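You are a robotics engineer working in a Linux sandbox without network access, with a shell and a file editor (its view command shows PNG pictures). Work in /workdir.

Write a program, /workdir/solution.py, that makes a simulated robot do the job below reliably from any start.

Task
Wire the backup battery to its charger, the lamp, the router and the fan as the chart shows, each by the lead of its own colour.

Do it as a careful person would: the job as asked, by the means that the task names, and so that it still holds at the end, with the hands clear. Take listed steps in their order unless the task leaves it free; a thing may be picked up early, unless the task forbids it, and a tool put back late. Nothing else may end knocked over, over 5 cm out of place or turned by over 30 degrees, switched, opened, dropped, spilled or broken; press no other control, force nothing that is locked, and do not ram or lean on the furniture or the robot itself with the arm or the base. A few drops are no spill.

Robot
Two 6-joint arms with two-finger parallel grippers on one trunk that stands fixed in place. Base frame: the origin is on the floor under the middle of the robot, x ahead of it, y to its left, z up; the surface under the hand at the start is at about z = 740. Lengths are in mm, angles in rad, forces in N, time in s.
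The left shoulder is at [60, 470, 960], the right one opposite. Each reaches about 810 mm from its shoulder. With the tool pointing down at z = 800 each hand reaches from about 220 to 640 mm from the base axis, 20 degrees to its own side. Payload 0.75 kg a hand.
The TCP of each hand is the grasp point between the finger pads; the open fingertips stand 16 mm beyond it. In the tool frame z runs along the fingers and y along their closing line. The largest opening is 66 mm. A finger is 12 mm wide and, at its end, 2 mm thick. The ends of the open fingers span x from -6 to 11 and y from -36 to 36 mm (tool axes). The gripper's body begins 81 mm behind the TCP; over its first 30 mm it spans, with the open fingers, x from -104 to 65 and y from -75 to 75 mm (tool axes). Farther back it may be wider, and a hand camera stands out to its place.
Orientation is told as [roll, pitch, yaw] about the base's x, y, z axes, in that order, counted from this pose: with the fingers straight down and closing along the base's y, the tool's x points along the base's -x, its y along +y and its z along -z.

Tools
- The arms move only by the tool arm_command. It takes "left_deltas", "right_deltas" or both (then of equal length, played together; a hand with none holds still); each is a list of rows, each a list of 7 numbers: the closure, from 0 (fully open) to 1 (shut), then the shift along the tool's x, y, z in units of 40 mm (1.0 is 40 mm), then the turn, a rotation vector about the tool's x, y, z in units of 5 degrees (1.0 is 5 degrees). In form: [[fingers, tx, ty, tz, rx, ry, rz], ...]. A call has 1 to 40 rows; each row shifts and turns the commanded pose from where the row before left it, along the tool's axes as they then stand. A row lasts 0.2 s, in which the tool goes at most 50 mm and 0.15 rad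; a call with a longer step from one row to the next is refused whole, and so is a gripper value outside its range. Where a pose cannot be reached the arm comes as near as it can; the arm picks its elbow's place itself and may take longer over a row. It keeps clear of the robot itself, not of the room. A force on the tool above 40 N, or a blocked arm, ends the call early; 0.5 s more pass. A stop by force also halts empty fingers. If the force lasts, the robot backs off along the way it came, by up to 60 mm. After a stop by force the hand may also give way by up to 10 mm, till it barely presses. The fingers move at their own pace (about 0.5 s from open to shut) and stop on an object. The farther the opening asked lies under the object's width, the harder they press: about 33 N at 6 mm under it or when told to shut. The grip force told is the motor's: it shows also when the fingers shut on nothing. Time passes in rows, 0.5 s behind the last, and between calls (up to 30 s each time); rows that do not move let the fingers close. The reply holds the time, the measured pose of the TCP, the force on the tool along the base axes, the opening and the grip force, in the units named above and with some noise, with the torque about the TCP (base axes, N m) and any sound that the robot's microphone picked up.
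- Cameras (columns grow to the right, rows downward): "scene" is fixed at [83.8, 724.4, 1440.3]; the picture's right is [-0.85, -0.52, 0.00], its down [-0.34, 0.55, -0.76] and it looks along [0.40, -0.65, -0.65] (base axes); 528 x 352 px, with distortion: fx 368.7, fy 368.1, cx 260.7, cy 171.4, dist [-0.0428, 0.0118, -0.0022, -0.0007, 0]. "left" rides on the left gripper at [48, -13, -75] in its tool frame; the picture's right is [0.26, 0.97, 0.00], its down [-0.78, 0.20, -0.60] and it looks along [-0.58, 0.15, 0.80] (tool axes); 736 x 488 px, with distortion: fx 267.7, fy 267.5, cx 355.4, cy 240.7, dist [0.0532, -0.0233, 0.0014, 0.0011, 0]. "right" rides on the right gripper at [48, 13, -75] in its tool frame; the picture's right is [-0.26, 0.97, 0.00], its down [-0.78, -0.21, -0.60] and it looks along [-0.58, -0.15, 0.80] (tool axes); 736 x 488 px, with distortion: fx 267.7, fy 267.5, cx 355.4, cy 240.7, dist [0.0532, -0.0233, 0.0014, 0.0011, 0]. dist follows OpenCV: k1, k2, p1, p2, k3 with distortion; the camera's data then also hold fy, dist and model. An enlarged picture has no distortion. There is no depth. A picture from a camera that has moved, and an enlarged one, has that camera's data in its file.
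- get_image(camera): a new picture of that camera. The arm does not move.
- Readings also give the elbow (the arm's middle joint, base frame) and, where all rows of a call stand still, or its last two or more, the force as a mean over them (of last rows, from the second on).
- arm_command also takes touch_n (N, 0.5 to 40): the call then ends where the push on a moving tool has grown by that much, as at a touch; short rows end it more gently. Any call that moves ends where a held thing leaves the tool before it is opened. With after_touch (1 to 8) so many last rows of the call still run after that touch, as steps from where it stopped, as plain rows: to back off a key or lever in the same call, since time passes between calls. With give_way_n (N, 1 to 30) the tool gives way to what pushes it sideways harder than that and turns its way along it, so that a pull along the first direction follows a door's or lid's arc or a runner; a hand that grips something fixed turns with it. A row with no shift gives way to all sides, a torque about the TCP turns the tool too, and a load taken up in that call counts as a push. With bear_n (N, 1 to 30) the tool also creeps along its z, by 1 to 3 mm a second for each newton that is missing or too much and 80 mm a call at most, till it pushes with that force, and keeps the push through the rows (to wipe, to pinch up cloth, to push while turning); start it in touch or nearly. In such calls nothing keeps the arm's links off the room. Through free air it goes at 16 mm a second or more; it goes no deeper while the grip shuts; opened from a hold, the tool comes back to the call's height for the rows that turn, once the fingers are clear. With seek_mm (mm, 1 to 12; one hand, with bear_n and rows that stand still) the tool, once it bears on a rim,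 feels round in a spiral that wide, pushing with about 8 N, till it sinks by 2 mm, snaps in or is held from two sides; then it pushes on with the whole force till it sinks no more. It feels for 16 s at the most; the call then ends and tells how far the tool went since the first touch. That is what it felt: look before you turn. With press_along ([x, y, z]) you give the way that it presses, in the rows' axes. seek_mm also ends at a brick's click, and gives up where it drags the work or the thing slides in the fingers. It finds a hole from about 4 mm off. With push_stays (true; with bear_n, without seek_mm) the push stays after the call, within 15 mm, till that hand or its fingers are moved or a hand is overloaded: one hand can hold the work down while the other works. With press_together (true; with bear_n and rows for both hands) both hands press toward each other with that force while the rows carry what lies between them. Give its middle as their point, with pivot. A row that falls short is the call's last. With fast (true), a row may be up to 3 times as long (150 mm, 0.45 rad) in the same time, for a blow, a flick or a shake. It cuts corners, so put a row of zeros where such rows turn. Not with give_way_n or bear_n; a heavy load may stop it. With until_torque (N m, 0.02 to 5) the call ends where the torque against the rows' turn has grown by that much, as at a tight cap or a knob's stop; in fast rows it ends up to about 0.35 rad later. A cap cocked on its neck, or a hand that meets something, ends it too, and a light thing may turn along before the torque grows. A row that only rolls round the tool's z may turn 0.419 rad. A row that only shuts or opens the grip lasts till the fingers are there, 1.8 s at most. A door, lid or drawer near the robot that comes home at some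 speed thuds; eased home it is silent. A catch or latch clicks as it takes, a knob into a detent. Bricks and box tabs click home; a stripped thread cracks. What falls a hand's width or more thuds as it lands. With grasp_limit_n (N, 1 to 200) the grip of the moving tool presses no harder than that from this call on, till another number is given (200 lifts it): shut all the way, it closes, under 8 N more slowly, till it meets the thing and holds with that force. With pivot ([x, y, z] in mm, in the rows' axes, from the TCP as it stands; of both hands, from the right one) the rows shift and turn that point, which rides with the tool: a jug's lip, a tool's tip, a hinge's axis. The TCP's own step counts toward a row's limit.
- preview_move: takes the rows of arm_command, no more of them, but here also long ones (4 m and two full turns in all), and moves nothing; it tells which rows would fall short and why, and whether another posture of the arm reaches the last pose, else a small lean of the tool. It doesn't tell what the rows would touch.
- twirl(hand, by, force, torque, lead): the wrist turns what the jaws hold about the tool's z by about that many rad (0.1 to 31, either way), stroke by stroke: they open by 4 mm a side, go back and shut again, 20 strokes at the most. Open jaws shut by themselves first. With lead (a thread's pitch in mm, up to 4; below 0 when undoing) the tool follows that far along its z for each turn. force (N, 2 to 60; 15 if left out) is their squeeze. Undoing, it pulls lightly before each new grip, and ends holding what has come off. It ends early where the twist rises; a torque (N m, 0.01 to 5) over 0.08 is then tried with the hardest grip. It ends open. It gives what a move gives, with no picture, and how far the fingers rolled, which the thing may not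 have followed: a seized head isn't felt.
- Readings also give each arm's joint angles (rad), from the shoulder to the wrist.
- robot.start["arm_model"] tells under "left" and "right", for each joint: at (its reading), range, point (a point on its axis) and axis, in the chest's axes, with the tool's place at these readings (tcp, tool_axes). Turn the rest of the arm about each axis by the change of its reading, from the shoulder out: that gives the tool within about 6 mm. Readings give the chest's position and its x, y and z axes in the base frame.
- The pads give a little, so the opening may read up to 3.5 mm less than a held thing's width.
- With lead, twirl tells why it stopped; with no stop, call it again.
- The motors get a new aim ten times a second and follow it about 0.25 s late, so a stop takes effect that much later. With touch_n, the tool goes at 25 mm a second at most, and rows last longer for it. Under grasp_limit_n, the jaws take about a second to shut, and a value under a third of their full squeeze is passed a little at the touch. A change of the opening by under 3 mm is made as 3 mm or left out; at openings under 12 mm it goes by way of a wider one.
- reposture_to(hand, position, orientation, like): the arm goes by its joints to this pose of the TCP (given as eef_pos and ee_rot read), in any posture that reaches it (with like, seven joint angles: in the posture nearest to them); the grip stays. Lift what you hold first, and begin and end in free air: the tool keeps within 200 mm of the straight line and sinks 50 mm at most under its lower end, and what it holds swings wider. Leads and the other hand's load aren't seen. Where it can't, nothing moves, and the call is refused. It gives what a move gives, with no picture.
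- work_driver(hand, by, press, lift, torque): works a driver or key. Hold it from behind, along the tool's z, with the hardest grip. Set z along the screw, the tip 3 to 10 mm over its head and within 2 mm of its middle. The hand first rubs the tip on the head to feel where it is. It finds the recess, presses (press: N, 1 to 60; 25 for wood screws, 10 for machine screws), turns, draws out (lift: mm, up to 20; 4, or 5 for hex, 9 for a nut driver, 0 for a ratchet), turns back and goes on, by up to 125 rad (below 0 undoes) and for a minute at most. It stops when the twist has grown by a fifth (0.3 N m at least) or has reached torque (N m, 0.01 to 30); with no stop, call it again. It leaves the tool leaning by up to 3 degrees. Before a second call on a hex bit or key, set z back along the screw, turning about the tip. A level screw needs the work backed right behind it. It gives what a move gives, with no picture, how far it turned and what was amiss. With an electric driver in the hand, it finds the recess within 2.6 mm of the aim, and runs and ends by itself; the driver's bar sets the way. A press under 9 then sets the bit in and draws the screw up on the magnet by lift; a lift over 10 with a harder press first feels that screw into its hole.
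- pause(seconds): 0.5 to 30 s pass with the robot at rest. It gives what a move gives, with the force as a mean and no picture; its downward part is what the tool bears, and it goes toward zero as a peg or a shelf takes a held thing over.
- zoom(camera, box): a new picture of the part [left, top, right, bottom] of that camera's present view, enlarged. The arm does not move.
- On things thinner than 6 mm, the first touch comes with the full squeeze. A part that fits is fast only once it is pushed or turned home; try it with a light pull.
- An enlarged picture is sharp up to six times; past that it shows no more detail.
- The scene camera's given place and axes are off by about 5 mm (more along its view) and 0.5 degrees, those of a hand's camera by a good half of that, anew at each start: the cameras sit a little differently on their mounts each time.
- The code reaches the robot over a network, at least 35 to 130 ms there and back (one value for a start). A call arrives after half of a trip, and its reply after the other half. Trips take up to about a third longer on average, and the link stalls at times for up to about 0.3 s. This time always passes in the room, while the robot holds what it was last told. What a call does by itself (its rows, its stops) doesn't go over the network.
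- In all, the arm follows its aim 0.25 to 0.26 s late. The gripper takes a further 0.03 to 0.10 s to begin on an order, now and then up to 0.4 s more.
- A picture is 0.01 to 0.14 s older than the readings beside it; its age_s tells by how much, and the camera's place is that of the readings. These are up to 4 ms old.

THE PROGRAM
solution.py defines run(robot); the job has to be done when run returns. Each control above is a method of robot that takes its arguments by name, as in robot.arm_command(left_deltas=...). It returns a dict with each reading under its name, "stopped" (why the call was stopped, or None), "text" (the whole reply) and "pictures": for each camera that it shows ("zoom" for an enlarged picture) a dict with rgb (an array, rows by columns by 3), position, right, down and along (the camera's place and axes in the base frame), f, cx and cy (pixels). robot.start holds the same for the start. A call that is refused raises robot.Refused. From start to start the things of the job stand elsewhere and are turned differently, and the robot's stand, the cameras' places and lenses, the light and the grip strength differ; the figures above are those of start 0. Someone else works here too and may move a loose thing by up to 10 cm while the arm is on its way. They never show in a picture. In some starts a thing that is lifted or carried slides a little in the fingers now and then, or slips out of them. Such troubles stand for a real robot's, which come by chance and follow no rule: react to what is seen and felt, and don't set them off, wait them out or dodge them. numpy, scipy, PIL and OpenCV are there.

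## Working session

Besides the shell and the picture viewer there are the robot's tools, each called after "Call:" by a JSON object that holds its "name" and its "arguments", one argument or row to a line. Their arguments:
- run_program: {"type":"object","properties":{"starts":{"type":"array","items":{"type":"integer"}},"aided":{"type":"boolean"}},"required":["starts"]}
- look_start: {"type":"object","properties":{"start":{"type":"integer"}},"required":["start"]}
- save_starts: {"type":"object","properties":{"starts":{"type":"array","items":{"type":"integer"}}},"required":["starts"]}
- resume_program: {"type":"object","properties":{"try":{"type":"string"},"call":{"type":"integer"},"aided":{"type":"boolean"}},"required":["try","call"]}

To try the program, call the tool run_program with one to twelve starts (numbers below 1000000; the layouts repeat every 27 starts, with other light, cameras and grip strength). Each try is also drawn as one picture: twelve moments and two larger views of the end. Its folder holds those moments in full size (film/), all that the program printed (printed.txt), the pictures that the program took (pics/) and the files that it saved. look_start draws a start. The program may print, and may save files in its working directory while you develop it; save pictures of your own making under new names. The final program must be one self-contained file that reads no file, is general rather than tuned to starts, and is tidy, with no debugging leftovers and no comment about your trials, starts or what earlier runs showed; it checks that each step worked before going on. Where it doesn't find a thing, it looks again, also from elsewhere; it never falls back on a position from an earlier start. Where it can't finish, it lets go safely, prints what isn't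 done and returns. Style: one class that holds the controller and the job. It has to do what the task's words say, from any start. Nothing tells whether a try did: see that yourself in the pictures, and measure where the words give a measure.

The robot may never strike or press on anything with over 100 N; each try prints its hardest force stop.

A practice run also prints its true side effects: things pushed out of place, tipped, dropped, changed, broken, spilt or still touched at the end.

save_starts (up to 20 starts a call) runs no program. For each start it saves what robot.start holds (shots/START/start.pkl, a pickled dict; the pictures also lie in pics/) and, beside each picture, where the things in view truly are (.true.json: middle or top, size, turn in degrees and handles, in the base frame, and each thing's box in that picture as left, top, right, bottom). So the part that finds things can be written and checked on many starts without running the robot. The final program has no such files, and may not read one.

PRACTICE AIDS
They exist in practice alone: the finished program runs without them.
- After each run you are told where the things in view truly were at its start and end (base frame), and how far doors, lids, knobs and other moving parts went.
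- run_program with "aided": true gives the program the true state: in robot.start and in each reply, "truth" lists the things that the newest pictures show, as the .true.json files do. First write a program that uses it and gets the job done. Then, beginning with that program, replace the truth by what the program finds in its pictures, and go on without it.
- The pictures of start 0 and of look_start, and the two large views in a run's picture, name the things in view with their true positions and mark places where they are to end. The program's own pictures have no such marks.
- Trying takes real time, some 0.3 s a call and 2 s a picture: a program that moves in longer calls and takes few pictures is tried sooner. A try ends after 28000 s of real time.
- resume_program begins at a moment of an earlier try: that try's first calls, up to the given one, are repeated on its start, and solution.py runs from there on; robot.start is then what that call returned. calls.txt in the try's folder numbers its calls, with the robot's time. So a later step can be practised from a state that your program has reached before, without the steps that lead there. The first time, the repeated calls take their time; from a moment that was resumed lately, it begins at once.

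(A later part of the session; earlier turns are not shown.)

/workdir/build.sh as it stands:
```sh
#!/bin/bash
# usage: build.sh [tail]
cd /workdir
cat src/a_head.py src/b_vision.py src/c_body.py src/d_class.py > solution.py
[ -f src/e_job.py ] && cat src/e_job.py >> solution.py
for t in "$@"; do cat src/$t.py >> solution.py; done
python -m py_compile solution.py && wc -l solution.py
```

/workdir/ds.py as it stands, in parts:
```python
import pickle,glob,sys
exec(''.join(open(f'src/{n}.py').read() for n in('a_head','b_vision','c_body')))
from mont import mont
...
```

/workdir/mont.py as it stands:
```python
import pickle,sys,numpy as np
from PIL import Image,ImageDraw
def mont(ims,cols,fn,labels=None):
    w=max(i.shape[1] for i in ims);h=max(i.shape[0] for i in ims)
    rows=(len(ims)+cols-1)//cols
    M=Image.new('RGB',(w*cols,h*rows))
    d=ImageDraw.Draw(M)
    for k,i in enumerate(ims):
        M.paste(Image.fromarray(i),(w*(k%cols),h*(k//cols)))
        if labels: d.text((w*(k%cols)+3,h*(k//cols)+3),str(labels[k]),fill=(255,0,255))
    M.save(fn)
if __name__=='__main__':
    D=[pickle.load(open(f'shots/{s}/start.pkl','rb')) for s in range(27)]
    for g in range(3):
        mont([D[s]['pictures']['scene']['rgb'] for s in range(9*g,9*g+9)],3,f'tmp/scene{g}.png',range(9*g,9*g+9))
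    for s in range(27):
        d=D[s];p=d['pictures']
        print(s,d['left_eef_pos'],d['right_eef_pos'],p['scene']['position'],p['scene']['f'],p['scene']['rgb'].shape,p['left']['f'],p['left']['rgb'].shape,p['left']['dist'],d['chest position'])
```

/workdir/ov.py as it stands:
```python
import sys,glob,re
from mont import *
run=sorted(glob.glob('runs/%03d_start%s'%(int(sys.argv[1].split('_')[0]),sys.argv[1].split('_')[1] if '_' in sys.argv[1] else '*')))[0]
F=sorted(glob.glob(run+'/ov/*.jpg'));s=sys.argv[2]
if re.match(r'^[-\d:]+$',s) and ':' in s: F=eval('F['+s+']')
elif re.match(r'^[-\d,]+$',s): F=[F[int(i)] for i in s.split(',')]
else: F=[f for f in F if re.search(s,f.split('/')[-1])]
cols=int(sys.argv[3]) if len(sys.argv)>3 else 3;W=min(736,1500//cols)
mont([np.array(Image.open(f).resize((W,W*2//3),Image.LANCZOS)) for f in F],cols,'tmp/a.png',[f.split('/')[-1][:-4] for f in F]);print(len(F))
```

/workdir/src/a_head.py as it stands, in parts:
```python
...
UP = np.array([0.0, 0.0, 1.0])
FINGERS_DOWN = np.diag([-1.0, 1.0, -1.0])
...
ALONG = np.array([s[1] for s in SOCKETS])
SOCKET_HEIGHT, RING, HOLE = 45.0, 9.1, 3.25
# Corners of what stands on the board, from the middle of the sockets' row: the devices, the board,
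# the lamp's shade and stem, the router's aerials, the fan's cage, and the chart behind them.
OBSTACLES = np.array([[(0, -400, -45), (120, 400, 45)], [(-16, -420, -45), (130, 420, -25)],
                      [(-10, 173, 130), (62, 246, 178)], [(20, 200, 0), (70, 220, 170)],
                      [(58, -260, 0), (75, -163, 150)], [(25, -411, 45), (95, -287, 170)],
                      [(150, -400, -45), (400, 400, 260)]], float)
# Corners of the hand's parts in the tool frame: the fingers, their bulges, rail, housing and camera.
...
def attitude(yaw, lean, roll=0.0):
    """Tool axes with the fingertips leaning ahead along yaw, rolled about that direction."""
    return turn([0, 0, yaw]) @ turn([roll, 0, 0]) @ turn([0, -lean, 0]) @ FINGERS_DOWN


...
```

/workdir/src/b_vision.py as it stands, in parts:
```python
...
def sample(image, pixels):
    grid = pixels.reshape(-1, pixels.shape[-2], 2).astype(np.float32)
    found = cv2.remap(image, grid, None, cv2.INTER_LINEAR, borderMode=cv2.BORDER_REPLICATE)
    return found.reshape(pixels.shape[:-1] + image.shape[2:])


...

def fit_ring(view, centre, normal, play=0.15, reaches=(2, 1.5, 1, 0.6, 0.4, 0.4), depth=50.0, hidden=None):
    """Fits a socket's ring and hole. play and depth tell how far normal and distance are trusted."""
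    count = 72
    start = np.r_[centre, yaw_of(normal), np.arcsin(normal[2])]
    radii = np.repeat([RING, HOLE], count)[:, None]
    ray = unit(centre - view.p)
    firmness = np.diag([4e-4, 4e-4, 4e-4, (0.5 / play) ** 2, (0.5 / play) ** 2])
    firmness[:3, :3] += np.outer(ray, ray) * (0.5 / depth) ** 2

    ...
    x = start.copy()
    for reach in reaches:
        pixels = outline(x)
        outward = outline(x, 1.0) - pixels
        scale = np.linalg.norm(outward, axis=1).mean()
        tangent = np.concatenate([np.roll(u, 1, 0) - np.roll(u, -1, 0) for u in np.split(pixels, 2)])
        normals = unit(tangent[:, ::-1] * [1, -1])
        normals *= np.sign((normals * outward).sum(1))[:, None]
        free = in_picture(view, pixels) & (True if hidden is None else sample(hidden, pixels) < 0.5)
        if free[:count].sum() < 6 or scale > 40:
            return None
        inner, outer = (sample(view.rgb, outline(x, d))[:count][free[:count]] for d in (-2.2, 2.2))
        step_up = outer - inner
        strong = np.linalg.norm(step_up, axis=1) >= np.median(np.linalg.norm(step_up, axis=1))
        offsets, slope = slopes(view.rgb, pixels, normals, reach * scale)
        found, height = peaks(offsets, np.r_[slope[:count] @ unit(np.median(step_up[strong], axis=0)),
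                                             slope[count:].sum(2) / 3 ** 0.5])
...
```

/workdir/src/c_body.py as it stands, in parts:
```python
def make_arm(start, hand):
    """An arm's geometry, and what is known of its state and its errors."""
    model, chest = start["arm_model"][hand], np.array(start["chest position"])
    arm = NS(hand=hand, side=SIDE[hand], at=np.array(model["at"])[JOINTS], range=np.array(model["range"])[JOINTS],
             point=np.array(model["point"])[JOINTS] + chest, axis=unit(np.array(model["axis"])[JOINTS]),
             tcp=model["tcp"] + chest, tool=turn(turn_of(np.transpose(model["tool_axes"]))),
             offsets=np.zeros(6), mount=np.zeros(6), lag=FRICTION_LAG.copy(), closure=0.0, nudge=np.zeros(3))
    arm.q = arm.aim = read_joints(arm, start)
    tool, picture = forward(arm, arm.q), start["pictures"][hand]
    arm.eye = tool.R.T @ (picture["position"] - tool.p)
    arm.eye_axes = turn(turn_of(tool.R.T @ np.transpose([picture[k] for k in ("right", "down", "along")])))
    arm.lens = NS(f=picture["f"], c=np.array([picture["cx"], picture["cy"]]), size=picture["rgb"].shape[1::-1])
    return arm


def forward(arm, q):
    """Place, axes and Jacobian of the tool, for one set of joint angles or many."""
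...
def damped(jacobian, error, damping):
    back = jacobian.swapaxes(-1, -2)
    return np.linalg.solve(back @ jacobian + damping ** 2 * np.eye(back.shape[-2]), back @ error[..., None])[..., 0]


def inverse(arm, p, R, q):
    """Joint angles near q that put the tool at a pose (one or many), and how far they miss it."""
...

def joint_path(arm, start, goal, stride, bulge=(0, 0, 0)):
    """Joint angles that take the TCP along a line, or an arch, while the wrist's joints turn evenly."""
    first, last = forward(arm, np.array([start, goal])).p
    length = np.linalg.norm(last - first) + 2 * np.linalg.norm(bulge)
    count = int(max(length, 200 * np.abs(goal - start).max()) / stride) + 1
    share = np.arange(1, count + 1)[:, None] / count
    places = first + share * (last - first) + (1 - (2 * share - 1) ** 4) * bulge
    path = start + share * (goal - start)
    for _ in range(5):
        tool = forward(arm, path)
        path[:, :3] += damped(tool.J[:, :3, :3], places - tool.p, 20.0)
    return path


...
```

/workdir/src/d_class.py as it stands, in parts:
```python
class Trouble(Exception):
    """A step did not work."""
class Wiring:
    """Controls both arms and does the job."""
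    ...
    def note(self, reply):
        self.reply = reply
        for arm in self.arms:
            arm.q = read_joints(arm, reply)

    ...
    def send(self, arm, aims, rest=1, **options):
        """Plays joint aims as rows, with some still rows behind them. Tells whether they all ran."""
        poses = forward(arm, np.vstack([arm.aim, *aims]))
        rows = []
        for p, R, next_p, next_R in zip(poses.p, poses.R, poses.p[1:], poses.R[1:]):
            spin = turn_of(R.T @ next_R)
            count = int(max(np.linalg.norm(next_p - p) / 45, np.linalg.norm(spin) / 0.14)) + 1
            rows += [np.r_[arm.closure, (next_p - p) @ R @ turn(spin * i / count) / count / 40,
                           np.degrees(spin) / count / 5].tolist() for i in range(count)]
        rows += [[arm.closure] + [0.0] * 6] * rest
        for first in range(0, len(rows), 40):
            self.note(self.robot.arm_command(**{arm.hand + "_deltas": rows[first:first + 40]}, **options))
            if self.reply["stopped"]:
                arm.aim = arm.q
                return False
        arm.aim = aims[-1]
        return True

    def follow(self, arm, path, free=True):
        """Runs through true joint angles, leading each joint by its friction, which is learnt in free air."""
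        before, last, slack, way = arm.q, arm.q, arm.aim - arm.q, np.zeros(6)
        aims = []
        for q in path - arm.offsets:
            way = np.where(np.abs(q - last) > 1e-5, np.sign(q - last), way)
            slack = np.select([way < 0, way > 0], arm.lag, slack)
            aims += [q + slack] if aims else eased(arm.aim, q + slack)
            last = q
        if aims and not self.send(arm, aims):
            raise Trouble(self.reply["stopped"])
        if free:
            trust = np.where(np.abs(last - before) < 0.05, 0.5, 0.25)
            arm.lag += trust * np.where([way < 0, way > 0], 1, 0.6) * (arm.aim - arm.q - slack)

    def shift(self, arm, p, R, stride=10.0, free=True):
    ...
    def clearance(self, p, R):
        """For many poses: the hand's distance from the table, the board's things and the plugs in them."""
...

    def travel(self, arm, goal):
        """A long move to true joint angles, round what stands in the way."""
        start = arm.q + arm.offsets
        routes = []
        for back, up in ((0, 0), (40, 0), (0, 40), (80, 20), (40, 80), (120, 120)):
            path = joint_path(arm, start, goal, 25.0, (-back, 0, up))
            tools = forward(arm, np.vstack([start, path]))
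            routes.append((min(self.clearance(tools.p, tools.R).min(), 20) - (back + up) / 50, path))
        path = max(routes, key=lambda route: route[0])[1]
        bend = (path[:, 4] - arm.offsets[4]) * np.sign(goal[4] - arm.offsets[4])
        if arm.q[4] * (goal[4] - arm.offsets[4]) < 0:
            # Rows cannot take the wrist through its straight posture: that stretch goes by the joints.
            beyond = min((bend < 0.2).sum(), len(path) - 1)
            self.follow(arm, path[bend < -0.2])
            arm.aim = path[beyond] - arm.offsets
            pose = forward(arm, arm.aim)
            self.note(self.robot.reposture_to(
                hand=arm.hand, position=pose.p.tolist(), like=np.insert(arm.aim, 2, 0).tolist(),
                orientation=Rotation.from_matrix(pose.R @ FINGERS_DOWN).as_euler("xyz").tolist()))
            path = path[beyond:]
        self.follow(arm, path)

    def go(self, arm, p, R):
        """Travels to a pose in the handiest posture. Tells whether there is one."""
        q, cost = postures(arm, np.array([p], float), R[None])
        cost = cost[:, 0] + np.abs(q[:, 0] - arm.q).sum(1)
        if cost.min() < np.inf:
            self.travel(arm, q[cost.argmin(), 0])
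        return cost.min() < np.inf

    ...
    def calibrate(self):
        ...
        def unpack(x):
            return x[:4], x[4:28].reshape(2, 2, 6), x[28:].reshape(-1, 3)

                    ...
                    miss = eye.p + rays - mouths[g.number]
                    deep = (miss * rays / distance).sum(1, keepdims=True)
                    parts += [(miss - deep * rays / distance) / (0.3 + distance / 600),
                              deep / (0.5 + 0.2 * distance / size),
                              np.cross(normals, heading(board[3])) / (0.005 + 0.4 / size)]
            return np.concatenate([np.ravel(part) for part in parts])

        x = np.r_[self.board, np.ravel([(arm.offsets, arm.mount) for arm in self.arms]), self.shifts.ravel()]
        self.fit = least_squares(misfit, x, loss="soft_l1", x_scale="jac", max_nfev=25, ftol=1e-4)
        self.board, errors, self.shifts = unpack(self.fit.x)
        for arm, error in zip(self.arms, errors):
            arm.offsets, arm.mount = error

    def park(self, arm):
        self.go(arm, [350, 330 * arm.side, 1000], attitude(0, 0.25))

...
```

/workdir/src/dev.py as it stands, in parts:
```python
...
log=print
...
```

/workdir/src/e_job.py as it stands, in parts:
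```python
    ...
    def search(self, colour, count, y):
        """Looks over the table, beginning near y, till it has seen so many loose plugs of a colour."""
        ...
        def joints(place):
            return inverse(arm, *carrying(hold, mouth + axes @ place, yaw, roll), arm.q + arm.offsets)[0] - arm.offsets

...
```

View /workdir/tmp/a.png

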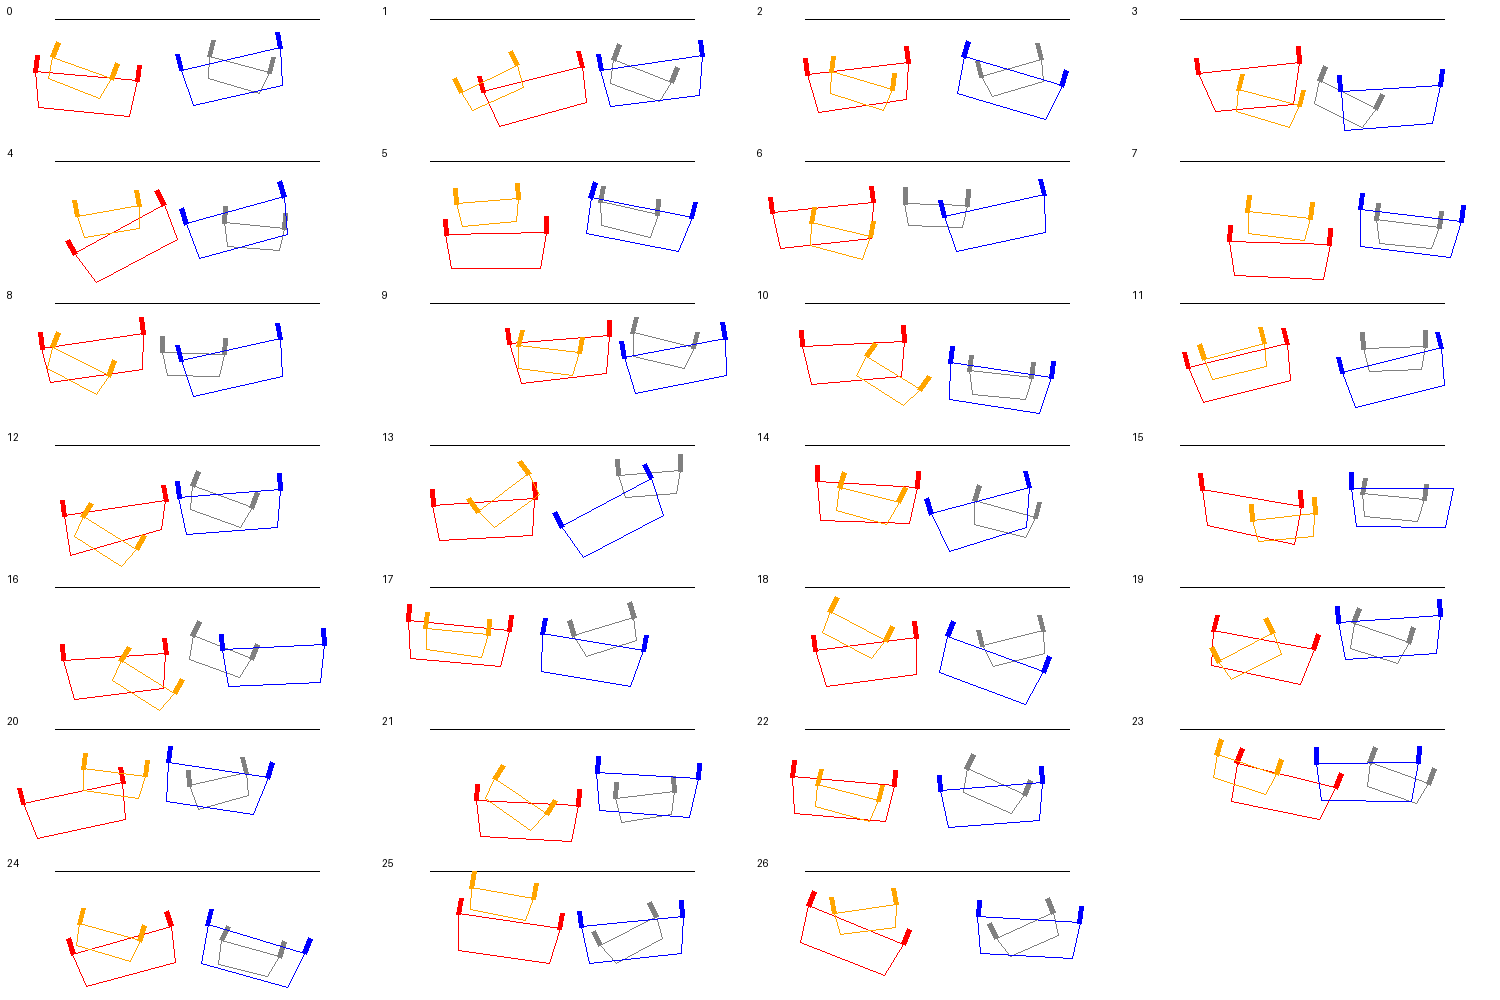

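```bash
cd /workdir && python ov.py 15_9 50:68 4; sed -n '/== 5 blue/,$p' runs/015_start9/log.txt | cut -c1-170 | head -60
```

```text
18
== 5 blue right t 499.5 [ 433.43 -183.92  746.64] [ 0.99 -0.15 -0.01] 0.55 0.4 [ 0.89  0.48  1.92 -0.88  0.63  1.74]
hover [ 431.46 -185.34  748.97] [ 0.99 -0.16 -0.02] moved [-1.94 -1.23  2.53] 0.84
grip 11.4 33.1 -3.5 [ 0.84  1.64 -0.94]
held [-11.82   0.98  20.9 ] [-0.86 -0.    0.52] change [-1.01  0.98  1.32] [ 1.   -0.    0.01] 0.49 [0.15 0.6  0.27 0.93 1.  ]
The blue lead: the plug cannot be made out in the fingers.
== 5 blue right t 533.7 [ 466.25 -186.62  747.01] [ 0.99 -0.14 -0.01] 0.55 0.3 [ 0.82  0.53  1.84 -0.84  0.61  1.63]
hover [ 464.72 -188.09  749.15] [ 0.99 -0.16 -0.  ] moved [-1.49 -1.19  2.05] 0.86
grip 11.7 32.8 -2.0 [ 0.39  1.27 -0.11]
held [-11.95   0.77  22.33] [-0.86  0.    0.51] change [-0.16  0.77  0.17] [1.   0.   0.02] 0.57 [0.35 0.8  1.   0.14 0.83]
entry 0.1 0.0 [ 0.79  0.52  1.88 -0.85  0.53  1.55]
held [-23.31  -1.14  41.95] [-0.52 -0.08  0.85] change [ 19.76  -1.93 -11.1 ] [ 0.88 -0.08 -0.46] 0.92 [1.   0.   1.   0.75 0.  ]
ring [-2.31  0.38  0.17] [ 1.   -0.06  0.  ] 0.51 0.04 at [-0.25 -0.04  0.3 ] [ -5. -42. -12.  -5.  -5.  -5.  -0.  -6.   6.  -0.   2.   3.]
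    [-28.01  -0.93  -1.59]
    [-24.62   1.44   0.71] push 0.0 [0. 0. 0.] [-6.3 -5.6  6.3]
    [-20.78   1.91   0.47] push 0.0 [-0.16 -0.48 -0.28] [-4.3 -3.3  3.1]
    [-17.92  -0.1    0.44] push 0.0 [-0.49 -0.96 -0.47] [-6.9 -5.6  5.3]
    [-15.13   1.09   0.78] push 0.0 [-0.43 -0.92 -0.65] [-7.1 -5.5  5.5]
    [-14.2   -0.12   0.05] push 0.0 [-0.75 -1.36 -0.96] [-6.4 -6.7  4.4]
    [-12.02   0.16   0.59] push 0.0 [-0.72 -1.31 -0.98] [-6.7 -5.7  5. ]
    [-11.16   0.35   0.76] push 0.0 [-0.8  -1.37 -1.22] [-7.  -5.7  5. ]
    [-10.15   0.17   0.15] push 0.2 [-0.8  -1.51 -1.52] [-6.8 -5.2  4.9]
    [-8.29 -0.03  0.56] push 0.2 [-0.8  -1.58 -1.58] [-7.1 -4.8  5.1]
    [-6.75  0.26 -0.82] push 0.3 [-0.8  -1.57 -1.81] [-6.4 -4.2  5.6]
    [-5.13 -0.63 -0.78] push 0.9 [-0.8  -1.67 -1.48] [-6.  -5.4  5. ]
    [-2.69  0.2   1.09] push 1.3 [-0.8  -1.42 -1.16] [-7.2 -5.2  5.6]
    [-0.24 -0.53  0.52] push 0.8 [-0.8 -1.5 -1.6] [-7.3 -5.4  5.7]
    [ 1.52  0.05 -0.55] push 0.3 [-0.8  -1.29 -1.81] [-7.5 -6.   5.6]
    [ 2.82  0.04 -0.13] push 0.5 [-0.8  -1.31 -1.59] [-6.2 -5.1  5.9]
    [ 5.47 -0.43  0.29] push 1.4 [-0.8  -1.33 -1.53] [-8.3 -5.3  5.3]
    [7.34 0.24 0.34] push 0.6 [-0.8  -1.15 -1.65] [-6.8 -5.8  5.5]
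    [9.87 0.02 0.03] push 0.8 [-0.8  -1.25 -1.78] [-6.7 -5.9  5.4]
    [11.36  0.32 -0.22] push 0.1 [-0.8  -1.26 -1.8 ] [-7.8 -5.6  5.5]
    [14.13  0.03  0.47] push 0.7 [-0.8  -1.39 -1.71] [-6.8 -6.4  4.7]
    [16.29 -0.52 -0.58] push 0.0 [-0.8 -1.4 -1.9] [-8.1 -5.6  6. ]
    [16.86  0.35 -2.23] push 0.0 [-0.8  -1.19 -1.67] [-10.5  -6.7   6. ]
    [17.32  0.34 -2.96] push 1.7 [-0.8  -1.33 -1.19] [-10.2  -4.3   4. ]
    [17.59 -0.36 -3.32] push 3.6 [-0.8  -1.46 -0.71] [-9.6 -5.3  2.6]
    [17.87 -0.71 -3.71] push 5.6 [-0.8  -1.32 -0.23] [-10.7  -4.8   2.3]
    [18.11 -0.53 -4.11] push 7.7 [-0.8  -1.04  0.25] [-13.5  -7.7   1. ]
entry 0.7 0.0 [ 0.97  0.62  2.14 -1.93  0.83  2.71]
held [-21.99  -1.05  39.85] [-0.53 -0.08  0.85] change [-2.48 -0.1  -0.03] [ 1. -0.  0.] 0.84 [1.   0.   0.87 0.62 0.  ]
ring [1.98 1.14 0.72] [ 1.   -0.06  0.  ] 0.21 0.04 at [1.23 1.13 1.45] [ -5. -41.  -9. -17.  -2.   2.   1.  -5.   9.  -8.   5.  12.]
The blue lead: the socket cannot be made out.
== 5 blue right t 618.0 [ 468.05 -191.23  747.32] [ 0.97 -0.26 -0.02] 0.55 0.3 [ 0.83  0.55  1.79 -0.81  0.7   1.7 ]
hover [ 466.79 -191.86  749.37] [ 0.96 -0.27 -0.01] moved [-1.23 -0.5   1.9 ] 0.8
grip 11.4 33.3 -3.5 [ 0.88 -0.13 -1.43]
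held [-10.92   1.09  19.76] [-0.84 -0.    0.54] change [-2.38  1.09  1.82] [ 1.   -0.   -0.02] 0.6 [0.55 0.3  1.   0.71 0.  ]
entry 0.2 0.0 [ 0.8   0.52  1.89 -0.94  0.52  1.64]
held [-23.33  -0.68  41.27] [-0.52 -0.06  0.85] change [ 22.03  -1.68 -11.49] [ 0.9  -0.06 -0.44] 0.75 [1.   0.   0.6  0.56 0.  ]
ring [-2.81  0.6  -0.11] [ 1.   -0.06  0.  ] 0.5 0.0 at [-0.74 -0.26 -0.91] [ -5. -42.  -5. -11.  -9.  -1.  -0.  -5.  11.  -0.  -0.  13.]
    [-29.62  -0.32  -1.79]
    [-27.06  -0.22  -0.36] push 0.0 [0. 0. 0.] [-5.  -5.   4.7]
    [-24.14  -0.63   0.07] push 0.0 [0.18 0.09 0.14] [-6.3 -6.2  5. ]
    [-21.03   0.15  -0.3 ] push 0.0 [0.21 0.34 0.12] [-6.7 -5.9  4.8]
    [-17.9    0.47   0.05] push 0.0 [0.16 0.28 0.24] [-6.7 -5.4  5.2]
    [-16.28   0.15   0.05] push 0.0 [0.11 0.09 0.22] [-6.1 -6.6  5.2]
    [-14.46  -0.67  -0.1 ] push 0.0 [0.27 0.03 0.2 ] [-6.8 -5.2  5.8]
    [-13.89   0.55   0.49] push 0.0 [0.34 0.3  0.23] [-6.5 -6.4  5.4]
    [-12.59  -0.22   0.46] push 0.0 [0.51 0.08 0.04] [-5.1 -4.6  5.6]
    [-10.87  -0.3   -0.49] push 0.0 [ 0.39  0.16 -0.15] [-6.  -5.5  4.5]
```

View /workdir/tmp/a.png

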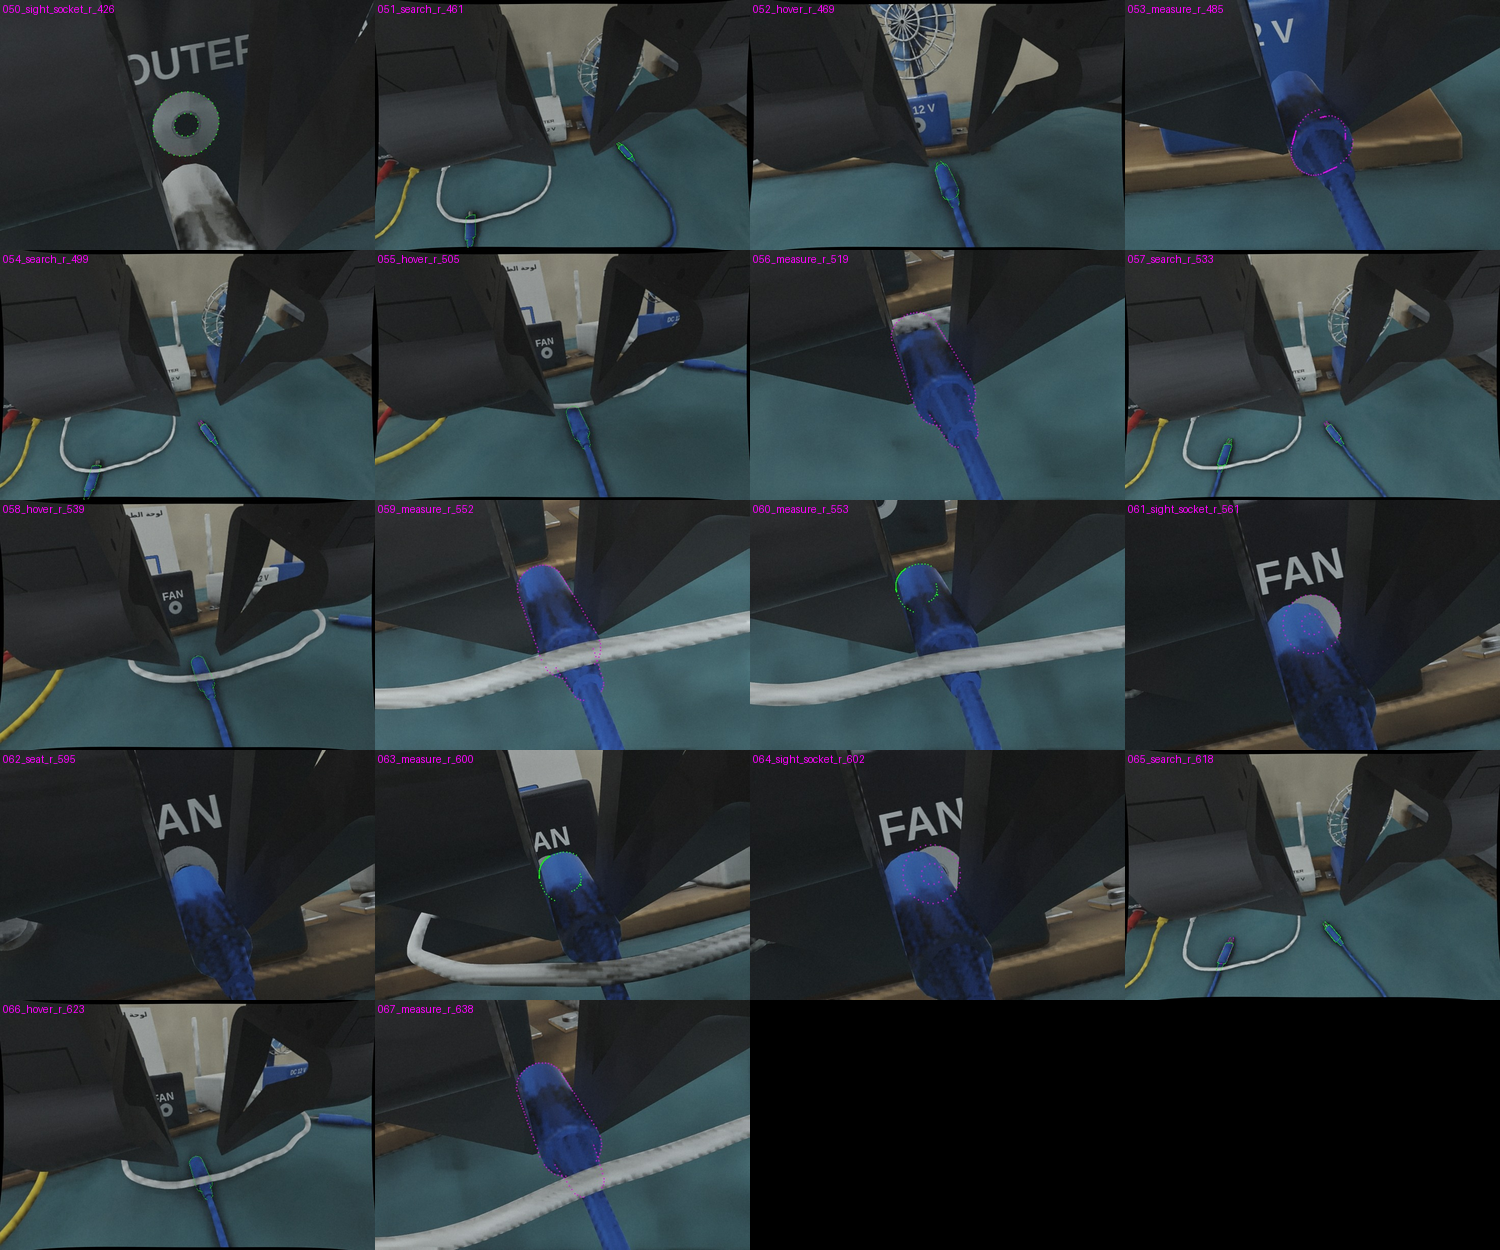

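```bash
cd /workdir && for s in 0 9 17; do echo == $s; python - <<E
import re
out=[]
for l in open('runs/015_start$s/log.txt'):
    m=re.match(r'\s+\[\s*(\S+)\s+(\S+)\s+([^\]\s]+)\s*\] push (\S+) \[.*?\] \[(.*)\]',l)
    if m:
        import numpy as np
        if float(m[1])>-11.5: out.append('%.1f/%.0f/%.0f'%(float(m[1]),float(m[4]),np.linalg.norm([float(x) for x in m[5].split()])))
    elif 'snap' in l: out.append('SNAP')
    elif l.startswith(('entry','==','DONE')) and out: print(' '.join(out)[:260]);out=[]
E
done; cat src/t3.py | head -40
```

```text
== 0
-11.2/0/15 -11.0/1/15 -10.0/2/17 -9.7/3/18 -9.6/5/18
-11.1/0/15 -10.4/0/16 -10.3/2/12 -10.2/4/16 -10.1/6/15
-11.0/0/15 -9.9/1/17 -9.7/2/17 -9.0/4/14 -7.8/5/21 -7.3/6/20 -6.5/8/21 -5.8/10/17 -5.7/11/27 -4.0/13/27 SNAP -1.8/14/28 -1.6/14/35
-9.8/0/10 -8.4/0/11 -7.1/1/13 -6.2/2/14 -5.5/3/18 -4.7/4/20 -4.2/6/22 -3.4/8/20 -2.4/9/24 -1.4/10/24 SNAP 0.4/12/21 0.4/12/26
-10.5/0/11 -9.4/0/13 -8.6/2/16 -8.4/3/22 -8.2/5/23 -6.9/7/20 -6.3/8/22 -5.6/10/25 -5.3/11/25 -3.5/13/25 SNAP -1.6/14/24 -0.7/14/29
-11.3/0/16 -10.4/0/15 -9.1/1/16 -9.0/2/21 -8.8/4/17 -7.3/7/13 -6.9/7/21 -5.5/9/24 -4.9/10/27 -3.8/12/23 SNAP -1.7/13/20 -0.9/12/31
-10.5/0/15 -10.3/1/16 -10.0/3/11 -9.9/5/22
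-11.2/0/13 -9.9/0/15 -9.6/1/16 -9.0/3/17 -8.9/5/15
-10.5/0/14 -9.9/0/16 -8.9/2/17 -8.8/4/17 -8.6/6/21
-11.1/0/13 -10.9/1/13 -10.5/2/15 -10.3/4/18 -9.3/6/18
-11.3/0/12 -10.4/0/15 -10.3/2/16 -10.2/4/18 -10.1/6/15
-11.0/0/14 -10.7/0/15 -9.9/1/11 -9.5/2/15 -8.9/4/20 -8.7/6/13
-11.1/0/14 -10.5/0/12 -10.1/1/14 -8.9/2/17 -8.5/4/20 -7.3/5/15 -6.6/6/25 -6.2/8/25 -5.6/10/23 -5.1/12/31 -4.5/13/21 -2.5/15/26 SNAP -0.3/15/29 -0.2/15/37
== 9
-11.3/0/17 -11.2/1/11 -11.0/2/16 -10.7/3/14 -10.0/4/14 -9.3/5/18 -8.1/7/22 -7.1/8/25 -6.3/9/19 -4.5/10/24 SNAP -2.9/11/24 -2.2/11/28
-11.5/0/10 -10.3/0/13 -9.0/1/6 -9.0/2/14 -8.6/4/17 -6.7/6/19 -6.4/6/24 -5.9/8/25 -5.4/10/29 -2.6/12/28 SNAP -1.0/11/31 -0.7/12/37
-10.8/0/11 -9.6/0/13 -8.8/1/12 -8.3/2/16 -8.3/4/22 -6.4/7/16 -5.8/7/17 -3.6/8/13 -2.3/8/20 SNAP -0.6/9/19 -0.0/9/26
-10.8/0/16 -10.2/0/17 -9.1/2/14 -8.9/3/20 -8.3/5/11 -8.1/7/21 -7.1/9/24 -6.7/10/19 -6.5/12/26 -5.2/14/15 -5.1/15/24 -5.0/17/25 -4.0/20/25 -3.8/21/29 SNAP -2.3/23/24 -1.3/24/30
-10.6/1/11 -9.1/0/12 -8.9/1/17 -8.8/3/22 -6.5/5/15 -5.4/5/19 -3.9/6/19 -2.8/6/20 SNAP -0.9/7/20 -0.8/8/24
-11.1/0/14 -9.8/0/15 -9.7/1/18 -9.5/4/18 -7.7/6/18 -6.9/6/22 -6.4/8/19 -5.9/9/24 -4.7/11/21 SNAP -2.5/12/24 -1.7/12/29
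-11.2/0/10 -10.2/0/10 -8.3/0/10 -6.8/0/9 -5.1/1/9 -2.7/1/10 -0.2/1/11 1.5/0/11 2.8/0/10 5.5/1/11 7.3/1/10 9.9/1/10 11.4/0/11 14.1/1/10 16.3/0/12 16.9/0/14 17.3/2/12 17.6/4/11 17.9/6/12 18.1/8/16
-10.9/0/9 -8.8/0/10 -6.3/0/10 -4.5/0/10 -2.1/0/10 -0.6/0/10 0.8/0/10 2.9/1/10 5.3/1/10 8.0/1/9 10.2/0/10 12.0/0/10 13.3/0/11 16.1/1/10 17.5/0/12 17.8/1/14 18.6/3/13 19.0/4/13 19.1/6/11 19.2/9/16 19.6/11/15
-9.6/1/9 -7.8/0/10 -5.4/0/11 -3.9/0/11 -1.2/1/11 0.6/0/10 3.0/0/12 5.0/0/10 6.3/0/10 8.6/1/11 10.9/0/11 13.1/0/11 14.8/0/12 15.1/0/14 15.8/2/13 16.2/4/11 16.5/6/14 16.9/8/13 17.2/10/16 17.3/12/19
== 17
-10.3/0/12 -8.9/0/13 -8.5/1/16 -8.3/3/22 -8.2/5/24 -5.5/7/18 -4.9/6/26 -2.5/8/25 SNAP -0.9/7/26 -0.5/8/32
-11.4/0/12 -11.4/1/12 -10.4/2/8 -9.9/2/16 -9.3/4/21 -7.7/5/12 -7.5/6/16 -6.7/8/19 -6.3/10/26 -5.8/12/20 -4.3/13/21 SNAP -3.2/14/26 -1.7/15/24
-10.9/0/10 -9.5/0/12 -8.6/1/14 -8.6/2/20 -7.7/4/17 -6.7/6/21 -5.9/7/23 -5.8/8/26 -5.3/11/26 -4.8/12/30 -4.0/14/28 -3.0/16/28 SNAP -1.5/17/29 -0.6/18/33
-10.7/0/15 -9.4/0/11 -9.3/1/16 -8.8/3/20 -7.7/5/15 -6.9/6/23 -6.3/8/24 -5.6/9/26 -5.0/11/23 -4.8/12/29 SNAP -2.0/14/21 -0.7/14/31
-10.5/0/17 -10.1/1/17 -9.5/3/16 -9.5/4/22 -7.3/7/20 -6.3/7/25 -5.5/8/27 SNAP -2.4/9/20 -1.8/8/32
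-10.9/0/15 -10.2/0/17 -8.7/2/6 -8.7/2/20 -8.6/5/17 -7.3/7/21 -6.1/8/26 -5.5/9/18 -5.1/10/29 -3.5/12/25 SNAP -1.4/13/26 -0.7/13/22
-10.5/0/19 -9.9/0/20 -8.4/2/4 -8.5/2/18 -7.1/5/15 -7.0/6/24 -6.2/8/29 -5.7/9/28 -4.7/11/24 -3.1/12/30 SNAP -1.4/13/24 -0.7/13/34
-10.9/0/13 -9.9/0/14 -9.7/1/18 -9.7/3/20 -7.9/6/17 -6.8/6/22 -6.2/7/22 -6.0/9/26 -4.8/11/23 -4.1/12/26 SNAP -2.4/13/20 -1.5/14/27


def run(robot):
  try:
    w=Wiring(robot)
    for a in w.arms: w.park(a)
    a=w.arms[0];L=[]
    w.survey(a)
    mouth,n=w.socket(2);hold=usual_hold(.55);a.closure=1
    w.go(a,*carrying(hold,mouth-n*90+UP*20,w.board[3]))
    w.shift(a,*carrying(hold,mouth-n*80+UP*20,w.board[3]),3)
    way=np.array([-1,1,-1,1,1,1.])
    def step(d,k=1,rest=1,tag=''):
        w.send(a,[a.aim+d*(i+1)/k for i in range(k)],rest=rest);L.append((tag,a.q,a.aim,dict(w.reply)))
    step(way*.012,4)
    for d,k,c in((.001,1,14),(.003,1,7),(.006,6,6),(.006,1,6)):
        X=[]
        for i in range(c): step(way*d,k);X.append((a.aim-a.q)*1000)
        print(d,k);print(np.array(X).T.round(1))
    # press the shut fingers on the table and pull along it
    for P in([470,310,0],[500,100,0]):
      P=np.array(P)+[0,0,w.board[2]-45+19.];R=attitude(0,.3)
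      w.go(a,P+UP*40,R);w.shift(a,P+UP*4,R,5)
      q0=a.aim;J=forward(a,a.q).J
      for i in range(7):
        step(np.linalg.solve(J,[0,0,-2,0,0,0.]),1,3,'press')
        if np.linalg.norm(w.reply['left_mean force'])>27:break
      w.send(a,[a.q+a.lag.mean(0)]);w.shift(a,P+UP*60,R)
    # static band: change aims within the friction
    w.go(a,*carrying(hold,mouth-n*60+UP*20,w.board[3]));q0=a.q+a.lag.mean(0);rng=np.random.default_rng(0)
    for i in range(24): step(q0+rng.uniform(-1,1,6)*[.006,.018,.012,.01,.01,.01]-a.aim,1,4,'band')
    pickle.dump((a,L),open('log.pkl','wb'))
  except Trouble as e: print(e)
  finally: dump()
```

```bash
cd /workdir && cat > src/t4.py <<'E'


def run(robot):
    w=Wiring(robot)
    for a in w.arms: w.park(a)
    a=w.arms[0]
    for P,yaw in (([430,200,860],0),([400,420,850],0.3),([470,20,860],-.3)):
        w.go(a,P,attitude(yaw,.5))
        for q3 in (-.9,0,.8):
          for stride in (0.13,0.04):
            q=a.q+a.offsets;s=np.sign(q[4]);g=q.copy();g[4]=s*.25;g[5]+=g[3]-q3;g[3]=q3
            w.follow(a,joint_path(a,q,g,25))
            q=a.q.copy();g=q.copy();g[4]=-s*.25
            n=int(abs(g[4]-q[4])/stride)+1
            w.send(a,[a.aim+(g-q)*(i+1)/n for i in range(n)])
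            print(stride,q[3:],a.q[3:],(a.aim-a.q)[3:],round(w.reply['t'],1))
            if np.abs(a.aim-a.q).max()>.1:
                t=forward(a,a.aim);a.aim=inverse(a,t.p,t.R,a.q)[0]
E
./build.sh dev t4
```

```text
1021 solution.py
```

Call:
{"name": "run_program", "arguments": {
  "starts": [0]
}}

```text
start 0: the program crashed; ended at 81 s after 30 calls; force stops 1, the hardest at 65 N; side effects: none; picture: runs/016_start0/film.png
truly, at the start (base frame, mm): red lead middle [292.0, 312.0, 742.0]; red plug middle [421.0, 456.0, 746.0], turned -95.0 degrees; red plug middle [393.0, 147.0, 746.0], turned -95.0 degrees; yellow lead middle [353.0, 338.0, 743.0]; yellow plug middle [464.0, 399.0, 746.0], turned -110.0 degrees; yellow plug middle [398.0, 220.0, 746.0], turned -110.0 degrees; white lead middle [362.0, -144.0, 743.0]; white plug middle [417.0, -257.0, 746.0], turned -105.0 degrees; white plug middle [467.0, -74.0, 746.0], turned -105.0 degrees; blue lead middle [345.0, -153.0, 742.0]; blue plug middle [492.0, -279.0, 746.0], turned -77.0 degrees; blue plug middle [425.0, 23.0, 746.0], turned -78.0 degrees
truly, at the end (base frame, mm): red lead middle [292.0, 312.0, 742.0]; red plug middle [421.0, 456.0, 746.0], turned -95.0 degrees; red plug middle [393.0, 147.0, 746.0], turned -95.0 degrees; yellow lead middle [353.0, 338.0, 743.0]; yellow plug middle [464.0, 399.0, 746.0], turned -110.0 degrees; yellow plug middle [398.0, 220.0, 746.0], turned -110.0 degrees; white lead middle [362.0, -144.0, 743.0]; white plug middle [417.0, -257.0, 746.0], turned -105.0 degrees; white plug middle [467.0, -74.0, 746.0], turned -105.0 degrees; blue lead middle [345.0, -153.0, 742.0]; blue plug middle [492.0, -279.0, 746.0], turned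 -77.0 degrees; blue plug middle [425.0, 23.0, 746.0], turned -78.0 degrees
0.13 [-0.89  0.25  1.51] [-0.92 -0.24  1.53] [ 0.01 -0.02 -0.01] 12.4
0.04 [-0.9  -0.24  1.52] [-0.89  0.23  1.5 ] [-0.01  0.01  0.01] 17.1
0.13 [-0.    0.26  0.61] [-0.02 -0.24  0.63] [ 0.03 -0.02 -0.02] 21.7
0.04 [-0.02 -0.25  0.62] [-0.02  0.24  0.63] [ 0.03 -0.   -0.03] 26.2
0.13 [ 0.8   0.25 -0.19] [ 0.81 -0.24 -0.2 ] [ 0.01 -0.01 -0.  ] 30.6
0.04 [ 0.82 -0.25 -0.21] [ 0.8   0.24 -0.2 ] [-0.   -0.    0.01] 35.2
0.13 [-0.89  0.23  1.39] [-0.94 -0.25  1.45] [ 0.03  0.   -0.03] 42.3
0.04 [-0.92 -0.26  1.42] [-0.86  0.24  1.36] [-0.03  0.01  0.04] 46.9
   >> t=51 left hand out of reach, approached as far as the arm can: row 3 (row 3: the arm can't take that pose from this posture; short by 26.0 mm and 0.122 rad)
0.13 [0.03 0.26 0.47] [0.08 0.01 0.43] [-0.06 -0.27  0.06] 51.0
   >> t=56 left hand out of reach, approached as far as the arm can: row 13 (row 13: the arm can't take that pose from this posture; short by 4.0 mm and 0.017 rad)
0.04 [0.   0.5  0.51] [0.2  0.03 0.31] [-0.21 -0.53  0.21] 56.3
0.13 [0.22 0.67 0.33] [-1.63  0.5   2.02] [ 2.44 -1.23 -2.31] 61.7
0.04 [0.21 0.63 0.2 ] [-1.47  0.56  1.7 ] [ 2.43 -1.3  -2.28] 72.9
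   >> t=81 stopped in row 8 (left hand): the force on the tool passed its limit at 65 N (the readings are from after the stop); the commanded pose is now the measured one
Traceback (most recent call last):
  File "solution.py", line 1015, in run
    w.follow(a,joint_path(a,q,g,25))
    ~~~~~~~~^^^^^^^^^^^^^^^^^^^^^^^^
  File "solution.py", line 558, in follow
    raise Trouble(self.reply["stopped"])
<run_path>.Trouble: stopped in row 8 (left hand): the force on the tool passed its limit at 65 N (the readings are from after the stop); the commanded pose is now the measured one
```

```bash
cd /workdir && python - <<'E'
def sub(f,pairs):
    s=open(f).read()
    for a,b in pairs:
        assert s.count(a)==1,(f,a,s.count(a))
        s=s.replace(a,b)
    open(f,'w').write(s)
open('ed.py','w').write('''def sub(f,pairs):
    f='src/'+f+'.py';s=open(f).read()
    for a,b in pairs:
        assert s.count(a)==1,(f,a,s.count(a))
        s=s.replace(a,b)
    open(f,'w').write(s)
def method(f,name,text):
    """replace a def (function or method) by text"""
    import re
    f='src/'+f+'.py';s=open(f).read()
    m=re.search(r'^( *)def %s\\(.*\\n(?:(?:\\1 +.*)?\\n)*'%name,s,re.M);old=m[0].rstrip('\\n')
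    open(f,'w').write(s.replace(old,text.strip('\\n')))
''')
from ed import *
sub('a_head',[('= 45.0, 9.1, 3.25','= 42.0, 9.1, 3.25'),
('''[[(0, -400, -45), (120, 400, 45)], [(-16, -420, -45), (130, 420, -25)],''','''[[(0, -400, -42), (120, 400, 45)], [(-16, -420, -42), (130, 420, -25)],'''),('(150, -400, -45)','(150, -400, -42)')])
sub('b_vision',[(', depth=50.0, hidden=None):',', depth=50.0):'),(' & (True if hidden is None else sample(hidden, pixels) < 0.5)','')])
sub('c_body',[(', nudge=np.zeros(3)','')])
sub('d_class',[('''                arm.aim = arm.q
                return False
        arm.aim = aims[-1]
        return True
''','''                arm.aim = arm.q
                return False
            if "out of reach" in self.reply["text"]:
                break
        followed = "out of reach" not in self.reply["text"] and np.abs(aims[-1] - arm.q).max() < 0.3
        arm.aim = aims[-1] if followed else arm.q + arm.lag.mean(0)
        return followed
'''),
('raise Trouble(self.reply["stopped"])','raise Trouble(self.reply["stopped"] or "the arm did not follow")'),
('* (arm.aim - arm.q - slack)\n','* np.clip(arm.aim - arm.q - slack, -0.02, 0.02)\n'),
('''        self.fit = least_squares(misfit, x, loss="soft_l1", x_scale="jac", max_nfev=25, ftol=1e-4)
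        self.board, errors, self.shifts = unpack(self.fit.x)''','''        fit = least_squares(misfit, x, loss="soft_l1", x_scale="jac", max_nfev=25, ftol=1e-4)
        self.board, errors, self.shifts = unpack(fit.x)''')])
method('d_class','travel','''
    def route(self, arm, goal):
        """A path to true joint angles, round what stands in the way."""
        start = arm.q + arm.offsets
        routes = []
        for back, up in ((0, 0), (40, 0), (0, 40), (80, 20), (40, 80), (120, 120)):
            path = joint_path(arm, start, goal, 25.0, (-back, 0, up))
            tools = forward(arm, np.vstack([start, path]))
            routes.append((min(self.clearance(tools.p, tools.R).min(), 20) - (back + up) / 50, path))
        return max(routes, key=lambda route: route[0])[1]

    def travel(self, arm, goal):
        """A long move. Rows may stick where the wrist is straight, so that stretch goes by the joints."""
        side = np.sign(goal[4] - arm.offsets[4])
        for _ in range(5):
            path = self.route(arm, goal)
            if arm.q[4] * side > 0:
                return self.follow(arm, path)
            bend = (path[:, 4] - arm.offsets[4]) * side
            self.follow(arm, path[bend < -0.2])
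            beyond = np.where(np.arange(6) == 4, 0.22 * side, arm.q)
            pose = forward(arm, beyond)
            if self.clearance(pose.p[None], pose.R[None])[0] > 25 and self.reposture(arm, beyond):
                continue
            tool = self.tool(arm)
            self.follow(arm, joint_path(arm, arm.q + arm.offsets, arm.q + arm.offsets, 25.0, (-30, 0, 50))[:3])
        raise Trouble("the wrist cannot be turned over")
''')
E
python - <<'E'
import sys
sys.path.insert(0,'/workdir')
import os;os.chdir('/workdir')
from ed import *
method('d_class','travel','''
    def travel(self, arm, goal):
        """A long move. Rows may stick where the wrist is straight, so that stretch goes by the joints."""
        side = np.sign(goal[4] - arm.offsets[4])
        for _ in range(5):
            path = self.route(arm, goal)
            if arm.q[4] * side > 0:
                return self.follow(arm, path)
            bend = (path[:, 4] - arm.offsets[4]) * side
            self.follow(arm, path[bend < -0.2])
            beyond = path[min((bend < 0.2).sum(), len(path) - 1)] - arm.offsets
            pose = forward(arm, beyond)
            try:
                self.note(self.robot.reposture_to(
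                    hand=arm.hand, position=pose.p.tolist(), like=np.insert(beyond, 2, 0).tolist(),
                    orientation=Rotation.from_matrix(pose.R @ FINGERS_DOWN).as_euler("xyz").tolist()))
                arm.aim = arm.q if self.reply["stopped"] else inverse(arm, pose.p, pose.R, arm.q)[0]
            except self.robot.Refused as e:
                log('>> refused', e, arm.q, beyond)
                self.cross_by_rows(arm, side)
        raise Trouble("the wrist cannot be turned over")

    def cross_by_rows(self, arm, side):
        """Bends the wrist over to its other side, with the TCP kept in place."""
        start = arm.q + arm.offsets
        goal = placed(arm, np.where(np.arange(6) == 4, 0.22 * side + arm.offsets, start), self.tool(arm).p + UP * 15)
        self.send(arm, joint_path(arm, start, goal, 25.0) + (arm.aim - start))
''')
sub('c_body',[('''    path = start + share * (goal - start)
    for _ in range(5):
        tool = forward(arm, path)
        path[:, :3] += damped(tool.J[:, :3, :3], places - tool.p, 20.0)
    return path
''','''    return placed(arm, start + share * (goal - start), places)
'''),('''def joint_path(''','''def placed(arm, q, places):
    """The joint angles that bring the TCP to these places while the wrist keeps its own."""
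    q = q.copy()
    for _ in range(5):
        tool = forward(arm, q)
        q[..., :3] += damped(tool.J[..., :3, :3], places - tool.p, 20.0)
    return q


def joint_path(''')])
E
grep -n -i "refus\|no way" -r runs/015_start0/printed.txt runs/015_start0/calls.txt | cut -c1-400 | tail -3; tail -3 runs/015_start0/calls.txt | cut -c1-400; tail -4 runs/015_start0/log.txt | cut -c1-200
```

```text
runs/015_start0/printed.txt:33:    raise Refused(got["refused"])
runs/015_start0/printed.txt:34:Refused: it found no way there; nothing moved
467 688.5 s arm_command
468 688.6 s zoom
469 690.9 s arm_command
hover [476.79 -64.63 750.74] [ 0.44 -0.9   0.  ] moved [-3.17  2.53  3.34] 0.99
grip 11.5 32.4 -0.5 [ 0.11 -0.55  1.89]
held [-10.04  -0.59  27.16] [-0.8  -0.01  0.6 ] change [ 0.72 -0.59 -2.58] [ 1.   -0.01  0.01] 0.87 [0.95 0.62 1.   0.79 0.83]
entry 0.7 -0.2 [ 0.97  0.69  1.59  2.2  -0.54 -1.31]
```

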